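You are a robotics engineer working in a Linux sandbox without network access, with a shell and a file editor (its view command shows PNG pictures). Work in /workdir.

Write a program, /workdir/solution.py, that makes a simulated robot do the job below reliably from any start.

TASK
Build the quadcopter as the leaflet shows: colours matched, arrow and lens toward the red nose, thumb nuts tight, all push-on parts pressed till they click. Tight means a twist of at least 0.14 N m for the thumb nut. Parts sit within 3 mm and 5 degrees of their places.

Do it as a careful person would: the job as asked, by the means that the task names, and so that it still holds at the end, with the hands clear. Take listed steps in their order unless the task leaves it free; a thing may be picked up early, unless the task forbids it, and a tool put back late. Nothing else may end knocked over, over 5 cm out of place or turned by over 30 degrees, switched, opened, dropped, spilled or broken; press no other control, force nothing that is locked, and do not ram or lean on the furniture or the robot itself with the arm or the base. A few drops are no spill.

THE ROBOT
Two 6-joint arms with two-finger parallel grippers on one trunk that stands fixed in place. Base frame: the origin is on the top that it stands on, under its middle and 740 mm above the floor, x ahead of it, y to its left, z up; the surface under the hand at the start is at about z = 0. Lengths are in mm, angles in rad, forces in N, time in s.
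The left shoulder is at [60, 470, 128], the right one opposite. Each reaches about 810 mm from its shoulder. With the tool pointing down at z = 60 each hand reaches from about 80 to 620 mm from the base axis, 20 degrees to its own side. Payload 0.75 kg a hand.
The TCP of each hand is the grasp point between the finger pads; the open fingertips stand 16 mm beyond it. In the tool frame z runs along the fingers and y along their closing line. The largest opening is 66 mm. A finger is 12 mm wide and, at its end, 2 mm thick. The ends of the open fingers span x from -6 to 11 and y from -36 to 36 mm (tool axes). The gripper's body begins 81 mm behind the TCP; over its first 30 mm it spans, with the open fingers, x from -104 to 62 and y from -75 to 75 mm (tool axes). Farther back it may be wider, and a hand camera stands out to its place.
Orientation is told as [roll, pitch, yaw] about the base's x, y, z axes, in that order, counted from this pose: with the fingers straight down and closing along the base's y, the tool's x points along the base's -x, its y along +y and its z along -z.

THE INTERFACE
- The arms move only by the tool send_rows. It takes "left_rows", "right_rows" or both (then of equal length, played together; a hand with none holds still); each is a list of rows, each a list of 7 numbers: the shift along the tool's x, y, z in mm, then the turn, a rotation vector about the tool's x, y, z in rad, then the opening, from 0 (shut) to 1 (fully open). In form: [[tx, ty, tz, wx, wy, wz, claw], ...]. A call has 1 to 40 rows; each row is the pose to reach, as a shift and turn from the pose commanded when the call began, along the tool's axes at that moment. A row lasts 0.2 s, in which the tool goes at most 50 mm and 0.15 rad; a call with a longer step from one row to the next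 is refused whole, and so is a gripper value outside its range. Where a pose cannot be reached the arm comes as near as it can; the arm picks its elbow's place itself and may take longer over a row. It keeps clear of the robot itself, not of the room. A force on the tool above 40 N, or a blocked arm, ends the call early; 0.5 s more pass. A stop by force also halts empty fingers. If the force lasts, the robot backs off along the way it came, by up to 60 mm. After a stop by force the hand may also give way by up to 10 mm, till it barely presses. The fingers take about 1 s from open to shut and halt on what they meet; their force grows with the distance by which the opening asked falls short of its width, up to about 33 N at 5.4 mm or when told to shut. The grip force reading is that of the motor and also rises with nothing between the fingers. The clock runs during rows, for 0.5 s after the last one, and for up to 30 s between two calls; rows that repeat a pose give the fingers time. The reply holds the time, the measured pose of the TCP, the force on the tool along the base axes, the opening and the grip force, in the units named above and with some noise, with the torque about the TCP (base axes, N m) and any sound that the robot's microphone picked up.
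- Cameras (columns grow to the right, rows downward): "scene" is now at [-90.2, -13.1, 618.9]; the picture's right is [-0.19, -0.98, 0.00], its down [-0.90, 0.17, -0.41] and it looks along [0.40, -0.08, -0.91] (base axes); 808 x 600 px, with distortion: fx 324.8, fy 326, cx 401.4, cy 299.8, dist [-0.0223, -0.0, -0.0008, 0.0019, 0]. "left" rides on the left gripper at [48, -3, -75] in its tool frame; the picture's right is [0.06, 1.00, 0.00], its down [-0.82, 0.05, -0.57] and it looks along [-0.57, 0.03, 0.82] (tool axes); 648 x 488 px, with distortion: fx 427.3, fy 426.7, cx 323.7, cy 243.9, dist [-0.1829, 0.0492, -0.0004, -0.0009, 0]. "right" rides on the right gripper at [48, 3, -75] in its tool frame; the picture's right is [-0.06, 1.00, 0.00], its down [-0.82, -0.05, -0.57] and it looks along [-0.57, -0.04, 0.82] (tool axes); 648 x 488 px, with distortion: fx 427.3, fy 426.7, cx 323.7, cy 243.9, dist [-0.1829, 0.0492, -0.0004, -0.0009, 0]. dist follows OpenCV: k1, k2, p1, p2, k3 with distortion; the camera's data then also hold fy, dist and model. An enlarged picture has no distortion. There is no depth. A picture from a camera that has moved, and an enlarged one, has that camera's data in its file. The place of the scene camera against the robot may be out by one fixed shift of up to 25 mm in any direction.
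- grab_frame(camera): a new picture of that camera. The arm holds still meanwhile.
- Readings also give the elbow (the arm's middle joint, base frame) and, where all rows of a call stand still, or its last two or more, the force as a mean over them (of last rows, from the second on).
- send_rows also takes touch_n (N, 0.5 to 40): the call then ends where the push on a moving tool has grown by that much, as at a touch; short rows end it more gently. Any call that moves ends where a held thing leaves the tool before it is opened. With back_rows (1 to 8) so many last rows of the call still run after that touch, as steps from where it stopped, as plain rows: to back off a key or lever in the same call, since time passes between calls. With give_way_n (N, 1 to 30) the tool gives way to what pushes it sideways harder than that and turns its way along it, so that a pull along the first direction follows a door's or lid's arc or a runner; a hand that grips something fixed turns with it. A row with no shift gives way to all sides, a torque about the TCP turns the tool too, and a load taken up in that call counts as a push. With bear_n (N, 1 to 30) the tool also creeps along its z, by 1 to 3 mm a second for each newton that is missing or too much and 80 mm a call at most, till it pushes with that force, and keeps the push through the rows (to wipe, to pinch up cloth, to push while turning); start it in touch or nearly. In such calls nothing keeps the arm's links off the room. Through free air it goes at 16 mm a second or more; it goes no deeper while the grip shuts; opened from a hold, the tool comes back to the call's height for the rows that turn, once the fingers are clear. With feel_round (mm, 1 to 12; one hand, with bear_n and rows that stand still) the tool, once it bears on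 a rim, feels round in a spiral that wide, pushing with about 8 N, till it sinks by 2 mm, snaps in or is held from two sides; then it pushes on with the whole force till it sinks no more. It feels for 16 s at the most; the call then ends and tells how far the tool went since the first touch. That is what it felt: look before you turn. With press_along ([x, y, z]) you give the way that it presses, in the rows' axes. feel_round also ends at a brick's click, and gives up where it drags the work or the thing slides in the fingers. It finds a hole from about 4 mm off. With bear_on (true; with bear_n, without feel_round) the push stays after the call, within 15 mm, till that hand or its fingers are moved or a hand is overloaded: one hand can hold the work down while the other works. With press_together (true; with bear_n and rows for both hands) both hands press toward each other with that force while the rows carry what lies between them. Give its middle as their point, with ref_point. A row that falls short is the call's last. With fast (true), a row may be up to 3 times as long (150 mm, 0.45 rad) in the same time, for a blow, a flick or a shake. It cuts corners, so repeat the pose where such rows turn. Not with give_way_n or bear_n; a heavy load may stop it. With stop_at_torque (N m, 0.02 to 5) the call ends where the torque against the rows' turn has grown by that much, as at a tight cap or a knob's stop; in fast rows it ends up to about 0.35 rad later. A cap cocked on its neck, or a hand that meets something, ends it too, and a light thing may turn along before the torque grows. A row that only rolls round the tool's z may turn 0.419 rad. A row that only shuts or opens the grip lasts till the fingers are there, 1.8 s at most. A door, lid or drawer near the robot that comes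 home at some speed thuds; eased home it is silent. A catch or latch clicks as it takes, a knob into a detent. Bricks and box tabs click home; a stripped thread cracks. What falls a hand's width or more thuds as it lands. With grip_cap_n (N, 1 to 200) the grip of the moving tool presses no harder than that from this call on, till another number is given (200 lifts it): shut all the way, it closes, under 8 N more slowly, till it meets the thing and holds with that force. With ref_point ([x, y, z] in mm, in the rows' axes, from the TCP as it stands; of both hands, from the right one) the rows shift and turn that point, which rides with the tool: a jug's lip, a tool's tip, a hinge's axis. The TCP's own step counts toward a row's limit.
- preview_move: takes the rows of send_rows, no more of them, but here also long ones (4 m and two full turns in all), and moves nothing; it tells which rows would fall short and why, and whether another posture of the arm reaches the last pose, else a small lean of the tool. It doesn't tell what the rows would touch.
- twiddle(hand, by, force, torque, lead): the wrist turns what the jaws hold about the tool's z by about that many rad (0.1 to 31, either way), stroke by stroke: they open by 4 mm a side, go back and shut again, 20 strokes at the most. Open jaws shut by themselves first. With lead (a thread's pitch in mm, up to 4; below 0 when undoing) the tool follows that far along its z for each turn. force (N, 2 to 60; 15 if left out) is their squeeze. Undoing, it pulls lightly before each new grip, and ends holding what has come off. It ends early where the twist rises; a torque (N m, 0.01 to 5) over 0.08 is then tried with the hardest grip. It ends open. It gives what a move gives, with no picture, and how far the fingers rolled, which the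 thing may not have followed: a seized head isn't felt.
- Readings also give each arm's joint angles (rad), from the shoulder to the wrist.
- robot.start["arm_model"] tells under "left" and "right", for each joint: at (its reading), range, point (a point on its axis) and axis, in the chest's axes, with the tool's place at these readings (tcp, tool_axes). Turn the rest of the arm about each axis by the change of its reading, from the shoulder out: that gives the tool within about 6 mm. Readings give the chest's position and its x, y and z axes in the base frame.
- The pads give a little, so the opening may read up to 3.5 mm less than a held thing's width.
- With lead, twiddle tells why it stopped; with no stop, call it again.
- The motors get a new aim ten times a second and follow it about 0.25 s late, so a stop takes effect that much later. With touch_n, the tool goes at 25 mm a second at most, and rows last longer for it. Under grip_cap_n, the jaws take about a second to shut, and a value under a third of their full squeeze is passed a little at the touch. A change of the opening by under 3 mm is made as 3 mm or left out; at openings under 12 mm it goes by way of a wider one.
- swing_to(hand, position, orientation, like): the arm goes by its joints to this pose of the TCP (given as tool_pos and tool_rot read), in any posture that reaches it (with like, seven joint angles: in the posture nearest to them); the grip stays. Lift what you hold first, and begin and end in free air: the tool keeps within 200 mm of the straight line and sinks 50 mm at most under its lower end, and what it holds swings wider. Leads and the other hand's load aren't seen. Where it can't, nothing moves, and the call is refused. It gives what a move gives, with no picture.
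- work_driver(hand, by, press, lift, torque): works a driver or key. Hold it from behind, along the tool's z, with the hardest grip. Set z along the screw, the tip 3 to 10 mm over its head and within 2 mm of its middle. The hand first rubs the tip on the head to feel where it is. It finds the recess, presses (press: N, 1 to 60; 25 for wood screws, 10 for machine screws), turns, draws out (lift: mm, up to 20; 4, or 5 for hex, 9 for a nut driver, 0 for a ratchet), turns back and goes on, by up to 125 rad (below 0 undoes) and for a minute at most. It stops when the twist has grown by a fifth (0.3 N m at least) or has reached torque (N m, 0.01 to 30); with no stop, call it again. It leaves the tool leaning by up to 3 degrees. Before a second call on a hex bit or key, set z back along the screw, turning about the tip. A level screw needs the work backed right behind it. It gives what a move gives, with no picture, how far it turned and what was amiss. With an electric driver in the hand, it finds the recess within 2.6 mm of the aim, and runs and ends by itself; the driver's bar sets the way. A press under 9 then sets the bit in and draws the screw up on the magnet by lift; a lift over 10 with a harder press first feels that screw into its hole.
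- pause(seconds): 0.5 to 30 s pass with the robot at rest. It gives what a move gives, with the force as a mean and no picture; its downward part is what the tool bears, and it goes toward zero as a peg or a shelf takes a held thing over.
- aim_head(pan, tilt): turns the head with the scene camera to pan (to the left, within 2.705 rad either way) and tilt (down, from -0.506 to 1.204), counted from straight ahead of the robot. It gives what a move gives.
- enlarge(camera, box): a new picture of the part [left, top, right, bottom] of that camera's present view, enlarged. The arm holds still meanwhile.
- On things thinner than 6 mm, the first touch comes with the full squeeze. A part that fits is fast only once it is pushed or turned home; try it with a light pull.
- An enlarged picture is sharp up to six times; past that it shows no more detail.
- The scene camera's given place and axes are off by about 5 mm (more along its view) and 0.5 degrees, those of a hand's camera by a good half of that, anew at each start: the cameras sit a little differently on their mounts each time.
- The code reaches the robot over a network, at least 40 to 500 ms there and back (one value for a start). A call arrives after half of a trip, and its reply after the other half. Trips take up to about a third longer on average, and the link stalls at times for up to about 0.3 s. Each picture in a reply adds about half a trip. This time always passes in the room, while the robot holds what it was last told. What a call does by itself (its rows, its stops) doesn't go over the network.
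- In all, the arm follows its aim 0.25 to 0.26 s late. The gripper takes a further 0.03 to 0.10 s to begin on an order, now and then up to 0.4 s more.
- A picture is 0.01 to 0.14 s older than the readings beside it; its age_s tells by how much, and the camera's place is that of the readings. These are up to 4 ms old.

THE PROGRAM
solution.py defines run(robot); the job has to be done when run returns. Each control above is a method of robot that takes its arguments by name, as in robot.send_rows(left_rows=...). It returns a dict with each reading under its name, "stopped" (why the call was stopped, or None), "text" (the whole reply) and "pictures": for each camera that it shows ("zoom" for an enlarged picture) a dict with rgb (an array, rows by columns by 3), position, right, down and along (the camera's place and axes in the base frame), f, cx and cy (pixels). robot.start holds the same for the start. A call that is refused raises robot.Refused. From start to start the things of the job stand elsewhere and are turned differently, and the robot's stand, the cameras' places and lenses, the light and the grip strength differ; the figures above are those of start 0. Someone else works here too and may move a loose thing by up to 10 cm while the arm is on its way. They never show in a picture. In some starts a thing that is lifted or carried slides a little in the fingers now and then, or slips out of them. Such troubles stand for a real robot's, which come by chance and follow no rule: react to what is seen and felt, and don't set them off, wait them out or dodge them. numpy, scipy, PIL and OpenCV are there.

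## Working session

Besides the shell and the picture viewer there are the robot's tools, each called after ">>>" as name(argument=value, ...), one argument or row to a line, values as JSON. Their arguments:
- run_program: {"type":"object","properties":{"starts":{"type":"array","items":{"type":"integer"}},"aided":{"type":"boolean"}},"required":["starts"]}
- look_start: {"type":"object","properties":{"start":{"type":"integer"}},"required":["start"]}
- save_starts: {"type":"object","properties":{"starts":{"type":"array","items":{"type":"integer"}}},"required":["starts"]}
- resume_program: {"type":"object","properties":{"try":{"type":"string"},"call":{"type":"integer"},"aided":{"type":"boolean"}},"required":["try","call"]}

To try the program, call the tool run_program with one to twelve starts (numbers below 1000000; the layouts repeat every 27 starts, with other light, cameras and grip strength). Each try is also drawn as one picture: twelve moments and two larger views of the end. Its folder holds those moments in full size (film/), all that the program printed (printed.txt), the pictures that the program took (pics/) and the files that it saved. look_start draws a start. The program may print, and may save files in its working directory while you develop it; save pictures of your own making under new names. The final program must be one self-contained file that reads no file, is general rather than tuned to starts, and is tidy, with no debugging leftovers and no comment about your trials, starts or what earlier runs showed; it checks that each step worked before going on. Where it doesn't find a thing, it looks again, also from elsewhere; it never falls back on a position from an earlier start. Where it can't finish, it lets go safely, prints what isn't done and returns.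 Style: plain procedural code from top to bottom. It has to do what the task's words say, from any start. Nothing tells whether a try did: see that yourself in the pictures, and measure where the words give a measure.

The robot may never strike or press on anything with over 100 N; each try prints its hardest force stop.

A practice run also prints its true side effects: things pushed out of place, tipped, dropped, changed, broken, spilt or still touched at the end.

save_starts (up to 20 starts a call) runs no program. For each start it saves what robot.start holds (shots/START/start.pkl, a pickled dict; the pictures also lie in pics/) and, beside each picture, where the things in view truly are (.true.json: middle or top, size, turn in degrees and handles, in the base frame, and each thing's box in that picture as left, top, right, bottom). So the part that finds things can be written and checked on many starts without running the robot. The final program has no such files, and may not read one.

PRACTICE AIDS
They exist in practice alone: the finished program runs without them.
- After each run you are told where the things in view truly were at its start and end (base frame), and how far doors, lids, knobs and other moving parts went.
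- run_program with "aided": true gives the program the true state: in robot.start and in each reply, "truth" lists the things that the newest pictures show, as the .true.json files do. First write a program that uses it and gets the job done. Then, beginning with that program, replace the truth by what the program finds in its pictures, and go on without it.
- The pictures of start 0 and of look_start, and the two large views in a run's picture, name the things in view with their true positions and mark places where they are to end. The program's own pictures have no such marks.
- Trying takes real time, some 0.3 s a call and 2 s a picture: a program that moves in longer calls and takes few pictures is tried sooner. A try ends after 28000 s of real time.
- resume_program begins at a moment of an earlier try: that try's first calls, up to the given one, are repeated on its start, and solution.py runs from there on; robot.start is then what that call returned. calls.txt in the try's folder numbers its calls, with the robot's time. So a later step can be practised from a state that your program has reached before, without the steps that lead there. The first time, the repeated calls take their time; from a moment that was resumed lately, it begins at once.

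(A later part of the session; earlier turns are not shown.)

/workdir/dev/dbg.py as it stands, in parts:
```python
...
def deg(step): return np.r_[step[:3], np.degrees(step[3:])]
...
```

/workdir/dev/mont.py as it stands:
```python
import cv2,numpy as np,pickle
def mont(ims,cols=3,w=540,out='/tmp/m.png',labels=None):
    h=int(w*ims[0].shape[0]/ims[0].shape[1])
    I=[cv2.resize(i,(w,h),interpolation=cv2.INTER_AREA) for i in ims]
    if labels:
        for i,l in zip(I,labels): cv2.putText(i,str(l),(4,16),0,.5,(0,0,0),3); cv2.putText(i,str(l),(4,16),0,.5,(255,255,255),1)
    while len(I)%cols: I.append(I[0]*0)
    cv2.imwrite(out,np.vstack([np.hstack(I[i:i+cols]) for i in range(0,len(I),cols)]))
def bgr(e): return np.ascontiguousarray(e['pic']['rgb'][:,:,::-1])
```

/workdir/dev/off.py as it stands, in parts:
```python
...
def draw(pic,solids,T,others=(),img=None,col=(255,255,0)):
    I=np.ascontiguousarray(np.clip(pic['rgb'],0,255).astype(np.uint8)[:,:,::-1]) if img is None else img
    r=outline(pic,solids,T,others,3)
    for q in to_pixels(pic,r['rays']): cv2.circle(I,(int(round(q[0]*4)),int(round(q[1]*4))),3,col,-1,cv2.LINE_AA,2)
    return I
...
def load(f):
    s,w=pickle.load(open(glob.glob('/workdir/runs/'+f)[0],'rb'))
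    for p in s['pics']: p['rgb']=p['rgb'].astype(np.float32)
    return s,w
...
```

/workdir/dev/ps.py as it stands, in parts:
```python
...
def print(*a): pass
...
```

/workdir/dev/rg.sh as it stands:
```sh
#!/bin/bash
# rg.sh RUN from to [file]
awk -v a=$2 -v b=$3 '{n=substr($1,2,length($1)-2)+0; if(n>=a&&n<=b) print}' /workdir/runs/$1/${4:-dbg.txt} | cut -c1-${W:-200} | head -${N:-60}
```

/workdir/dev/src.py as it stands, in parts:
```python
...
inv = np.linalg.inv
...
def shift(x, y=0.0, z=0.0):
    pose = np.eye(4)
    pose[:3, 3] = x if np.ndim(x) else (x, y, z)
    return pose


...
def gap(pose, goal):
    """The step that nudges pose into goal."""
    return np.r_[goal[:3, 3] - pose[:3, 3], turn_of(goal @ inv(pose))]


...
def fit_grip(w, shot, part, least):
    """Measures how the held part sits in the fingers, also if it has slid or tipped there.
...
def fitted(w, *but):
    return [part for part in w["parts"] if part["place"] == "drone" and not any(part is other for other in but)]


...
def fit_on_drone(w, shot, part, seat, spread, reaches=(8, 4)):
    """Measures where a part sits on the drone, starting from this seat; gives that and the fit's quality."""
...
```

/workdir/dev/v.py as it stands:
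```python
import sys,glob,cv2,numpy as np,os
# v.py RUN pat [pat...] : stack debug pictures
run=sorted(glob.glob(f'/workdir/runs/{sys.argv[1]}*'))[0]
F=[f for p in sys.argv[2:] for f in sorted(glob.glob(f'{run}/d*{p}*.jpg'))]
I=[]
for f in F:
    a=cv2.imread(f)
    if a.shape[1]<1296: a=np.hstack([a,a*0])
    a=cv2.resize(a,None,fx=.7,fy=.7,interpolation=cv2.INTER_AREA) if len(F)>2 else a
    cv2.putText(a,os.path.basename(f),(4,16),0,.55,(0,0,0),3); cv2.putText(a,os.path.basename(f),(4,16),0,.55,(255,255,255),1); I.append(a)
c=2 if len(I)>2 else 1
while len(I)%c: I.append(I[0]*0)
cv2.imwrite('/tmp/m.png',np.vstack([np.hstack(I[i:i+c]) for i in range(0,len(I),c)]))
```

```bash
cd /workdir/dev && N=110 W=190 ./rg.sh 064_start97 1250 1345; python v.py 064_start97 1278 1282 1339 1343 1403 1527
```

```text
[1252] grip battery q 0.49 15 change [ -6.98  -0.87   3.13  -0.28 -16.19  -0.11] open 28.8
[1252]   observe body 0.36 [ 0.3   0.27 -0.13  0.51 -0.45 -0.09]
[1252] base 0.46 [-0.3  -0.08 -0.1  -0.06  0.05  0.05]
[1252] seat moved [-0.17 -0.05 -0.25  0.11 -0.14 -0.01]
[1261] at mouth [-0.35  0.43 -0.63  0.9   0.45  0.23]
[1262]    lower 10.17 [-0.11  0.01  9.98]
[1263]    lower 8.47 [ 0.39 -0.53  9.39]
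[1264]    lower 6.77 [-0.2 -0.6  6.7]
[1265]    lower 5.07 [ 0.38 -1.49  6.71]
[1266]    lower 3.37 [ 0.3  -1.35  4.71]
[1267]    lower 1.67 [ 0.18 -1.2   4.33]
[1268]    nudge [ 0.46 -0.98  4.12]
[1268] ATTEMPT battery (0, 0) height 4.12
[1269]    pressed 9 -2.8 [2.6, -10.9, 15.7] [168.91 -32.76]
[1270]    pressed 13 -3.17 [-4.6, 1.4, 19.9] [169.57 -32.69]
[1271]    pressed 17 -3.64 [-4.7, 1.6, 23.7] [170.16 -32.54]
[1272]    pressed 20 -4.49 [-4.1, -1.3, 27.0] [170.92 -32.52]
[1278]   observe body 0.32 [ 0.91  1.28 -0.1   0.02 -0.54 -0.45]
[1278] CHECK battery False q 0.35 off seat [-1.04 -0.43 -1.17  0.79 -0.42 -1.03]
[1282]   observe body 0.32 [ 0.45  0.05 -0.63  0.58 -0.5   0.13]
[1282] CHECK battery False q 0.57 off seat [ 2.33  0.07 -0.68  1.18  8.09 -1.16]
[1282] SETBACK battery None the battery does not sit right
[1282] CHECKPOINT setback cpu 113 real 1291
[1282] ===== fetch battery None 3.4 right lean 20.05 [171.04 -32.97  33.03]
[1286]   observe body 0.43 [ 1.64  0.7   1.    0.19 -1.36  0.21]
[1286]   observe battery 0.66 [-3.96 -2.63  0.66 -6.11  2.54  1.03]
[1290]   observe battery 0.68 [-1.49 -0.52 -0.4   0.94  3.05  0.01]
[1299] closed 29.2 32.9 [ 0.43  0.42  0.78  0.31  0.02 -0.02]
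[1301] CAUGHT? rise -0.79 lift 8.12 [0.23685595791077751, 0.2320057477116032] [ 0.66 -0.88 -0.73  0.53  0.07  0.22]
[1304] grip battery q 0.46 1 change [ 2.5   0.28 -5.45  0.47 -2.71 -0.89] open 29.2
[1307] grip battery q 0.51 1 change [ 1.67 -0.01  0.46 -0.14  5.01  0.18] open 29.2
[1307]   observe body 0.42 [ 0.11 -1.35  0.4  -0.36 -0.17  0.48]
[1307] base 0.62 [-0.19 -0.04 -0.36 -0.08 -0.02  0.06]
[1307] seat moved [-0.02 -1.63 -0.24 -0.28 -0.17  0.4 ]
[1311] grip battery q 0.57 1 change [ 0.39  0.12 -0.48  0.09  0.87  0.09] open 29.2
[1311]   observe body 0.37 [-0.14  0.01  0.54  0.3  -0.28 -0.08]
[1311] base 0.56 [ 0.06 -0.08 -0.11  0.    0.13  0.04]
[1311] seat moved [-0.03 -0.1   0.24  0.06  0.03 -0.01]
[1318] at mouth [-0.3   0.79  0.72 -0.16 -0.26  0.06]
[1319]    lower 11.52 [ 0.43  0.04 11.23]
[1320]    lower 9.82 [ 0.63  0.79 10.41]
[1321]    lower 8.12 [-0.22  0.34  7.92]
[1322]    lower 6.42 [-0.14 -0.18  5.36]
[1323]    lower 4.72 [ 0.18 -0.15  4.66]
[1324]    lower 3.02 [ 0.13 -0.29  3.94]
[1325]    lower 1.32 [ 0.07 -0.09  3.5 ]
[1326]    lower -0.38 [-0.18  0.12  3.32]
[1327]    nudge [-0.12  0.12  3.31]
[1327] ATTEMPT battery (0, 0) height 3.31
[1328]    pressed 9 -0.07 [1.7, 7.6, 14.4] [172.02 -32.53]
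[1329]    pressed 13 -0.09 [0.6, 9.3, 19.6] [171.92 -32.67]
[1330]    pressed 17 -0.0 [0.8, 10.7, 25.5] [172.22 -32.87]
[1331]    pressed 20 -0.01 [0.2, 11.2, 28.3] [172.25 -32.94]
[1332]    pressed 23 -0.15 [1.0, 9.6, 32.6] [172.2  -33.12]
[1333]    pressed 26 -0.08 [2.1, 13.7, 35.7] [172.29 -33.19]
[1339]   observe body 0.33 [ 0.75  1.09 -1.43  0.28 -0.01  0.54]
[1339] CHECK battery False q 0.84 off seat [ 0.79  0.17  2.38 -0.06  0.8  -0.41]
[1343]   observe body 0.38 [-0.34 -0.78 -0.93  0.12  0.03 -0.04]
[1343] CHECK battery False q 0.8 off seat [-2.26 -0.83 -5.66  0.11 -1.5   0.19]
[1343] SETBACK battery None the battery does not sit right
[1343] CHECKPOINT setback cpu 119 real 1370
```

View /tmp/m.png

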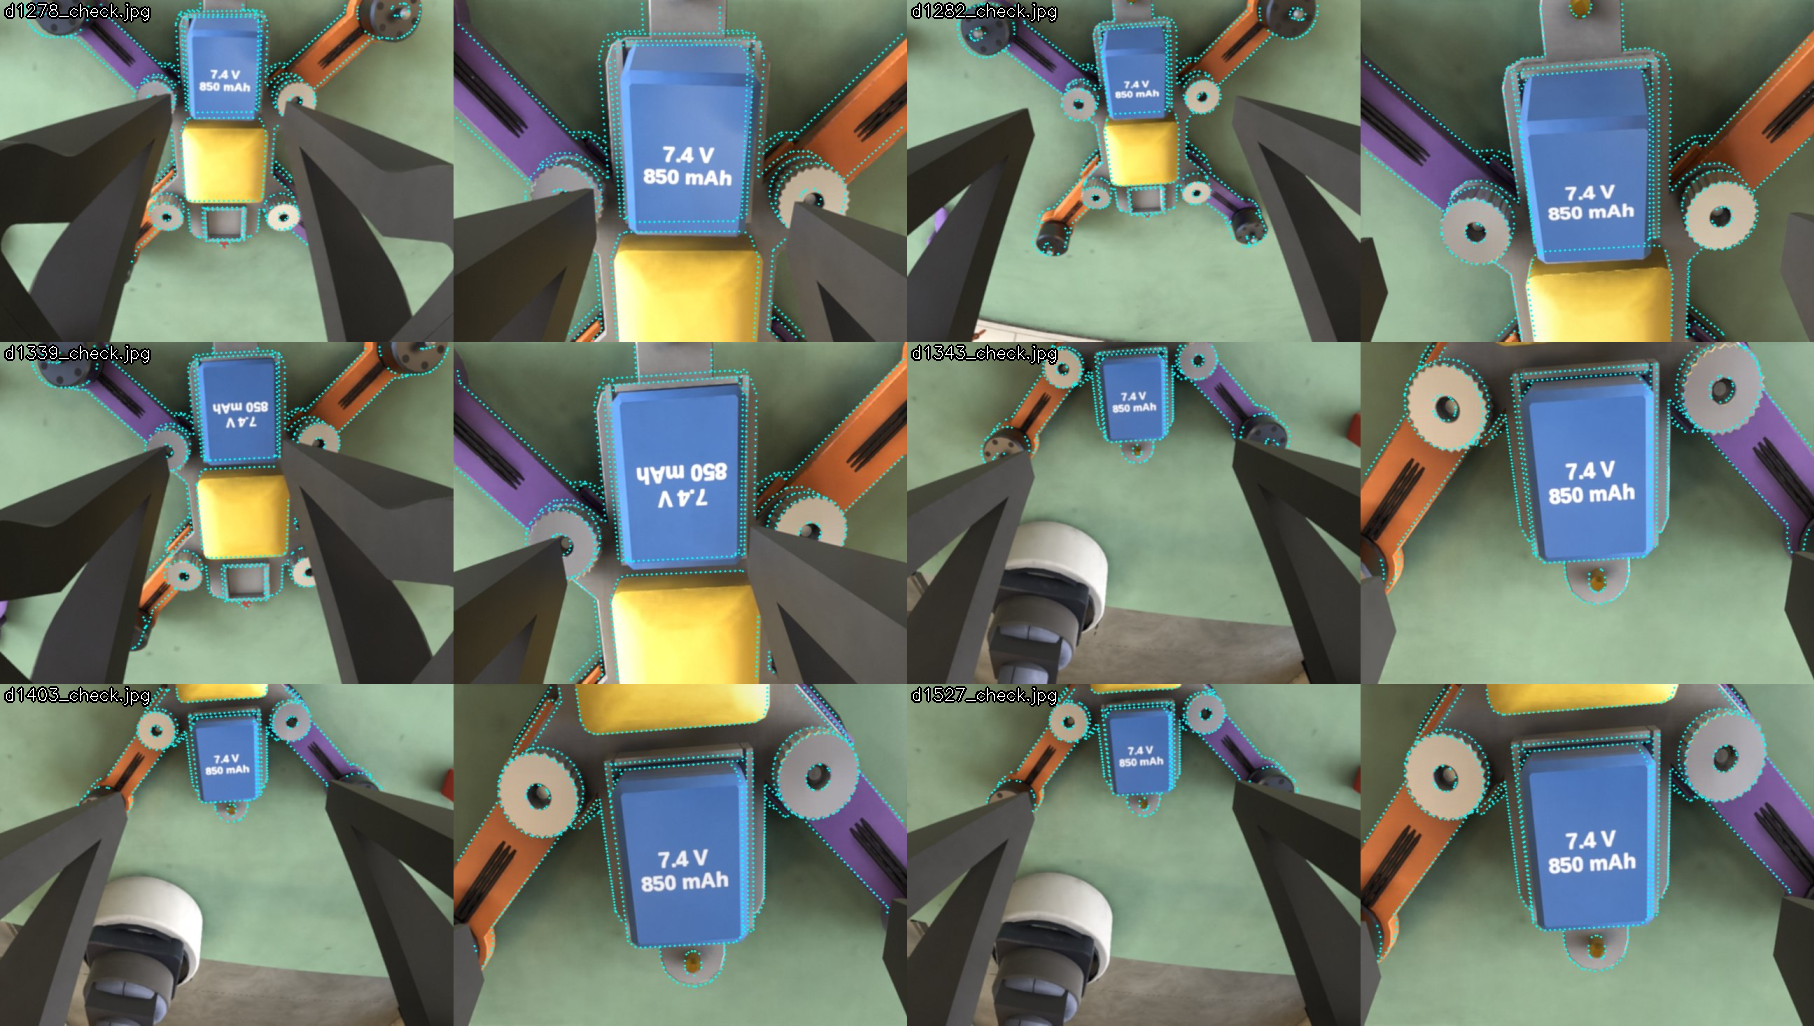

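```bash
cd /workdir/dev && ls /workdir/runs/064_start97/s1[2-5]*; cat > t_b.py <<'E'
from off import *
ims = []
for f in ('s1343_check.pkl', 's1403_check.pkl', 's1527_check.pkl'):
    shot, w = load('064_start97/' + f)
    part = [p for p in w['parts'] if p['kind'] == 'battery'][0]; body = w['body']
    home = shift(0, 0, part["ideal"][2, 3] - part["seat"][2, 3]) @ part["seat"]
    print(f, deg(gap(part['ideal'], part['seat'])))
    I = None
    for height, col in zip((0, 3, 6), ((255, 255, 0), (255, 0, 255), (0, 255, 255))):
        seat, q = fit_on_drone(w, shot, part, shift(0, 0, height) @ home, [1, 1, 3, 0.05, 0.05, 0.05], (14, 6))
        print('  ', height, round(q, 2), deg(gap(home, seat)))
        V = inv(shot['camera'])
        I = draw(shot['pics'][1], part['solids'], V @ body['pose'] @ seat, [(o['solids'], V @ body['pose'] @ o['seat']) for o in fitted(w, part)], img=I, col=col)
    ims.append(I)
cv2.imwrite('/tmp/m.png', np.hstack([cv2.resize(I[40:, 150:520], None, fx=1.7, fy=1.7) for I in ims]))
E
python t_b.py
```

```text
/workdir/runs/064_start97/s1246_grip.pkl
/workdir/runs/064_start97/s1248_grip.pkl
/workdir/runs/064_start97/s1252_grip.pkl
/workdir/runs/064_start97/s1278_check.pkl
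/workdir/runs/064_start97/s1282_check.pkl
/workdir/runs/064_start97/s1282_unseated.pkl
/workdir/runs/064_start97/s1301_caught.pkl
/workdir/runs/064_start97/s1304_grip.pkl
/workdir/runs/064_start97/s1307_grip.pkl
/workdir/runs/064_start97/s1311_grip.pkl
/workdir/runs/064_start97/s1339_check.pkl
/workdir/runs/064_start97/s1343_check.pkl
/workdir/runs/064_start97/s1343_unseated.pkl
/workdir/runs/064_start97/s1403_check.pkl
/workdir/runs/064_start97/s1403_unseated.pkl
/workdir/runs/064_start97/s1527_check.pkl
/workdir/runs/064_start97/s1542_check.pkl
s1343_check.pkl [ 0.18 -0.85  2.41  0.    0.    0.23]
   0 0.8 [-2.26 -0.83 -5.66  0.11 -1.5   0.19]
   3 0.86 [ 0.74 -0.04  3.02 -0.07 -0.13  0.16]
   6 0.86 [ 0.74 -0.04  3.04 -0.07 -0.08  0.16]
s1403_check.pkl [ 0.  0.  0.  0. -0.  0.]
   0 0.84 [-2.72 -1.46 -6.05  0.65 -1.55  0.27]
   3 0.84 [-2.71 -1.46 -6.02  0.65 -1.53  0.28]
   6 0.81 [ 0.74 -0.89  2.3   0.26 -0.05  0.27]
s1527_check.pkl [ 0.  0.  0. -0.  0. -0.]
   0 0.84 [ 0.81 -0.88  2.56 -0.21  0.12  0.32]
   3 0.84 [ 0.82 -0.88  2.58 -0.2   0.13  0.31]
   6 0.84 [ 0.82 -0.88  2.6  -0.21  0.15  0.32]
```

View /tmp/m.png

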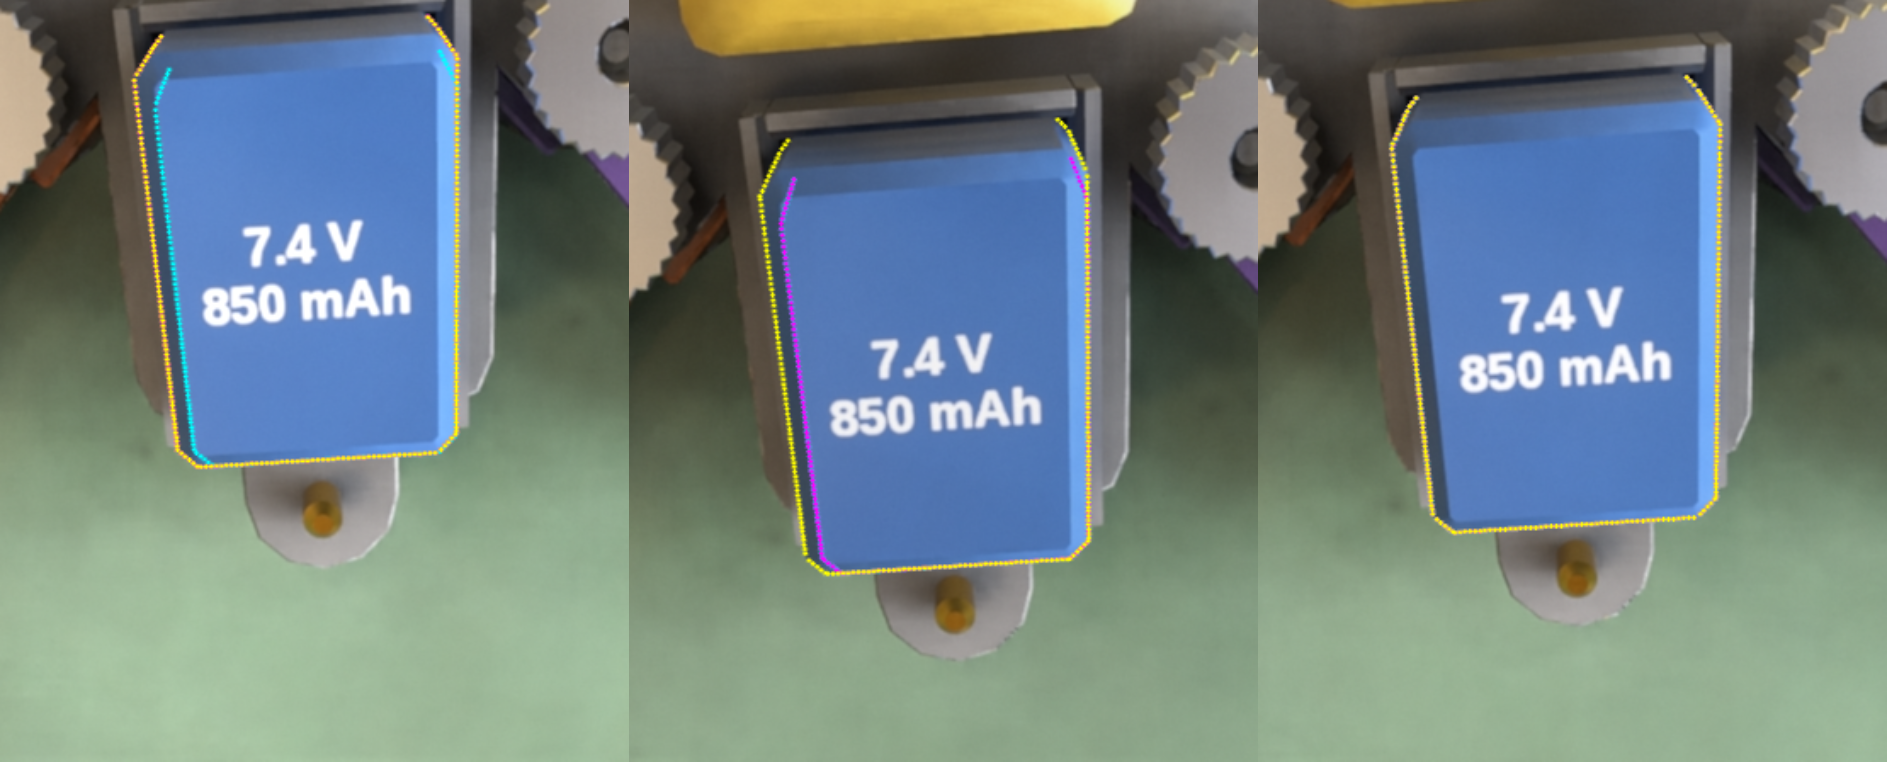

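```bash
cd /workdir/dev && N=110 W=190 ./rg.sh 064_start97 1229 1252 | grep -v observe; cat > t_b.py <<'E'
from off import *
ims = []
for f in ('s1246_grip.pkl', 's1248_grip.pkl', 's1252_grip.pkl'):
    shot, w = load('064_start97/' + f)
    part = [p for p in w['parts'] if p['kind'] == 'battery'][0]
    V = inv(shot['camera']); pic = shot['pics'][-1]
    I = draw(pic, part['solids'], V @ shot['tool'] @ part['grip'], [(shot['jaws'], V @ shot['tool'])])
    dump = lambda *a: None
    w['reply'] = {shot['hand'] + '_opening': 0}
    fit_grip(w, shot, part, 0)
    I = draw(pic, part['solids'], V @ shot['tool'] @ part['grip'], [(shot['jaws'], V @ shot['tool'])], img=I, col=(255, 0, 255))
    ims.append(I)
cv2.imwrite('/tmp/m.png', np.hstack(ims))
E
python t_b.py
```

```text
[1229] CHECK canopy True q 0.83 off seat [-0.26  0.01  1.26 -0.14  0.11 -0.09]
[1229] CHECKPOINT canopyNone cpu 105 real 1236
[1229] ===== fetch battery None 0.7 left lean 9.74 [189.48 177.81  13.04]
[1233]   match battery [(0.8, 0)]
[1243] closed 28.8 33.4 [-0.28  0.5   0.59  0.37 -0.17  0.2 ]
[1246] grip battery q 0.68 1 change [ 0.05  0.07 -0.21 -0.02  0.2   0.07] open 28.8
[1248] grip battery q 0.51 1 change [ 2.48  0.17 -1.15  0.07  6.56  0.2 ] open 28.8
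[1248] base 0.65 [-0.37  0.12 -0.39 -0.03  0.26 -0.06]
[1248] seat moved [ 0.14  0.54 -0.56 -0.29 -0.22 -0.18]
[1252] grip battery q 0.49 15 change [ -6.98  -0.87   3.13  -0.28 -16.19  -0.11] open 28.8
[1252] base 0.46 [-0.3  -0.08 -0.1  -0.06  0.05  0.05]
[1252] seat moved [-0.17 -0.05 -0.25  0.11 -0.14 -0.01]
grip battery q 0.68 1 change [ 0.05  0.07 -0.21 -0.02  0.2   0.07] open 0
grip battery q 0.51 1 change [ 2.48  0.17 -1.15  0.07  6.56  0.2 ] open 0
grip battery q 0.49 15 change [ -6.98  -0.87   3.13  -0.28 -16.19  -0.11] open 0
```

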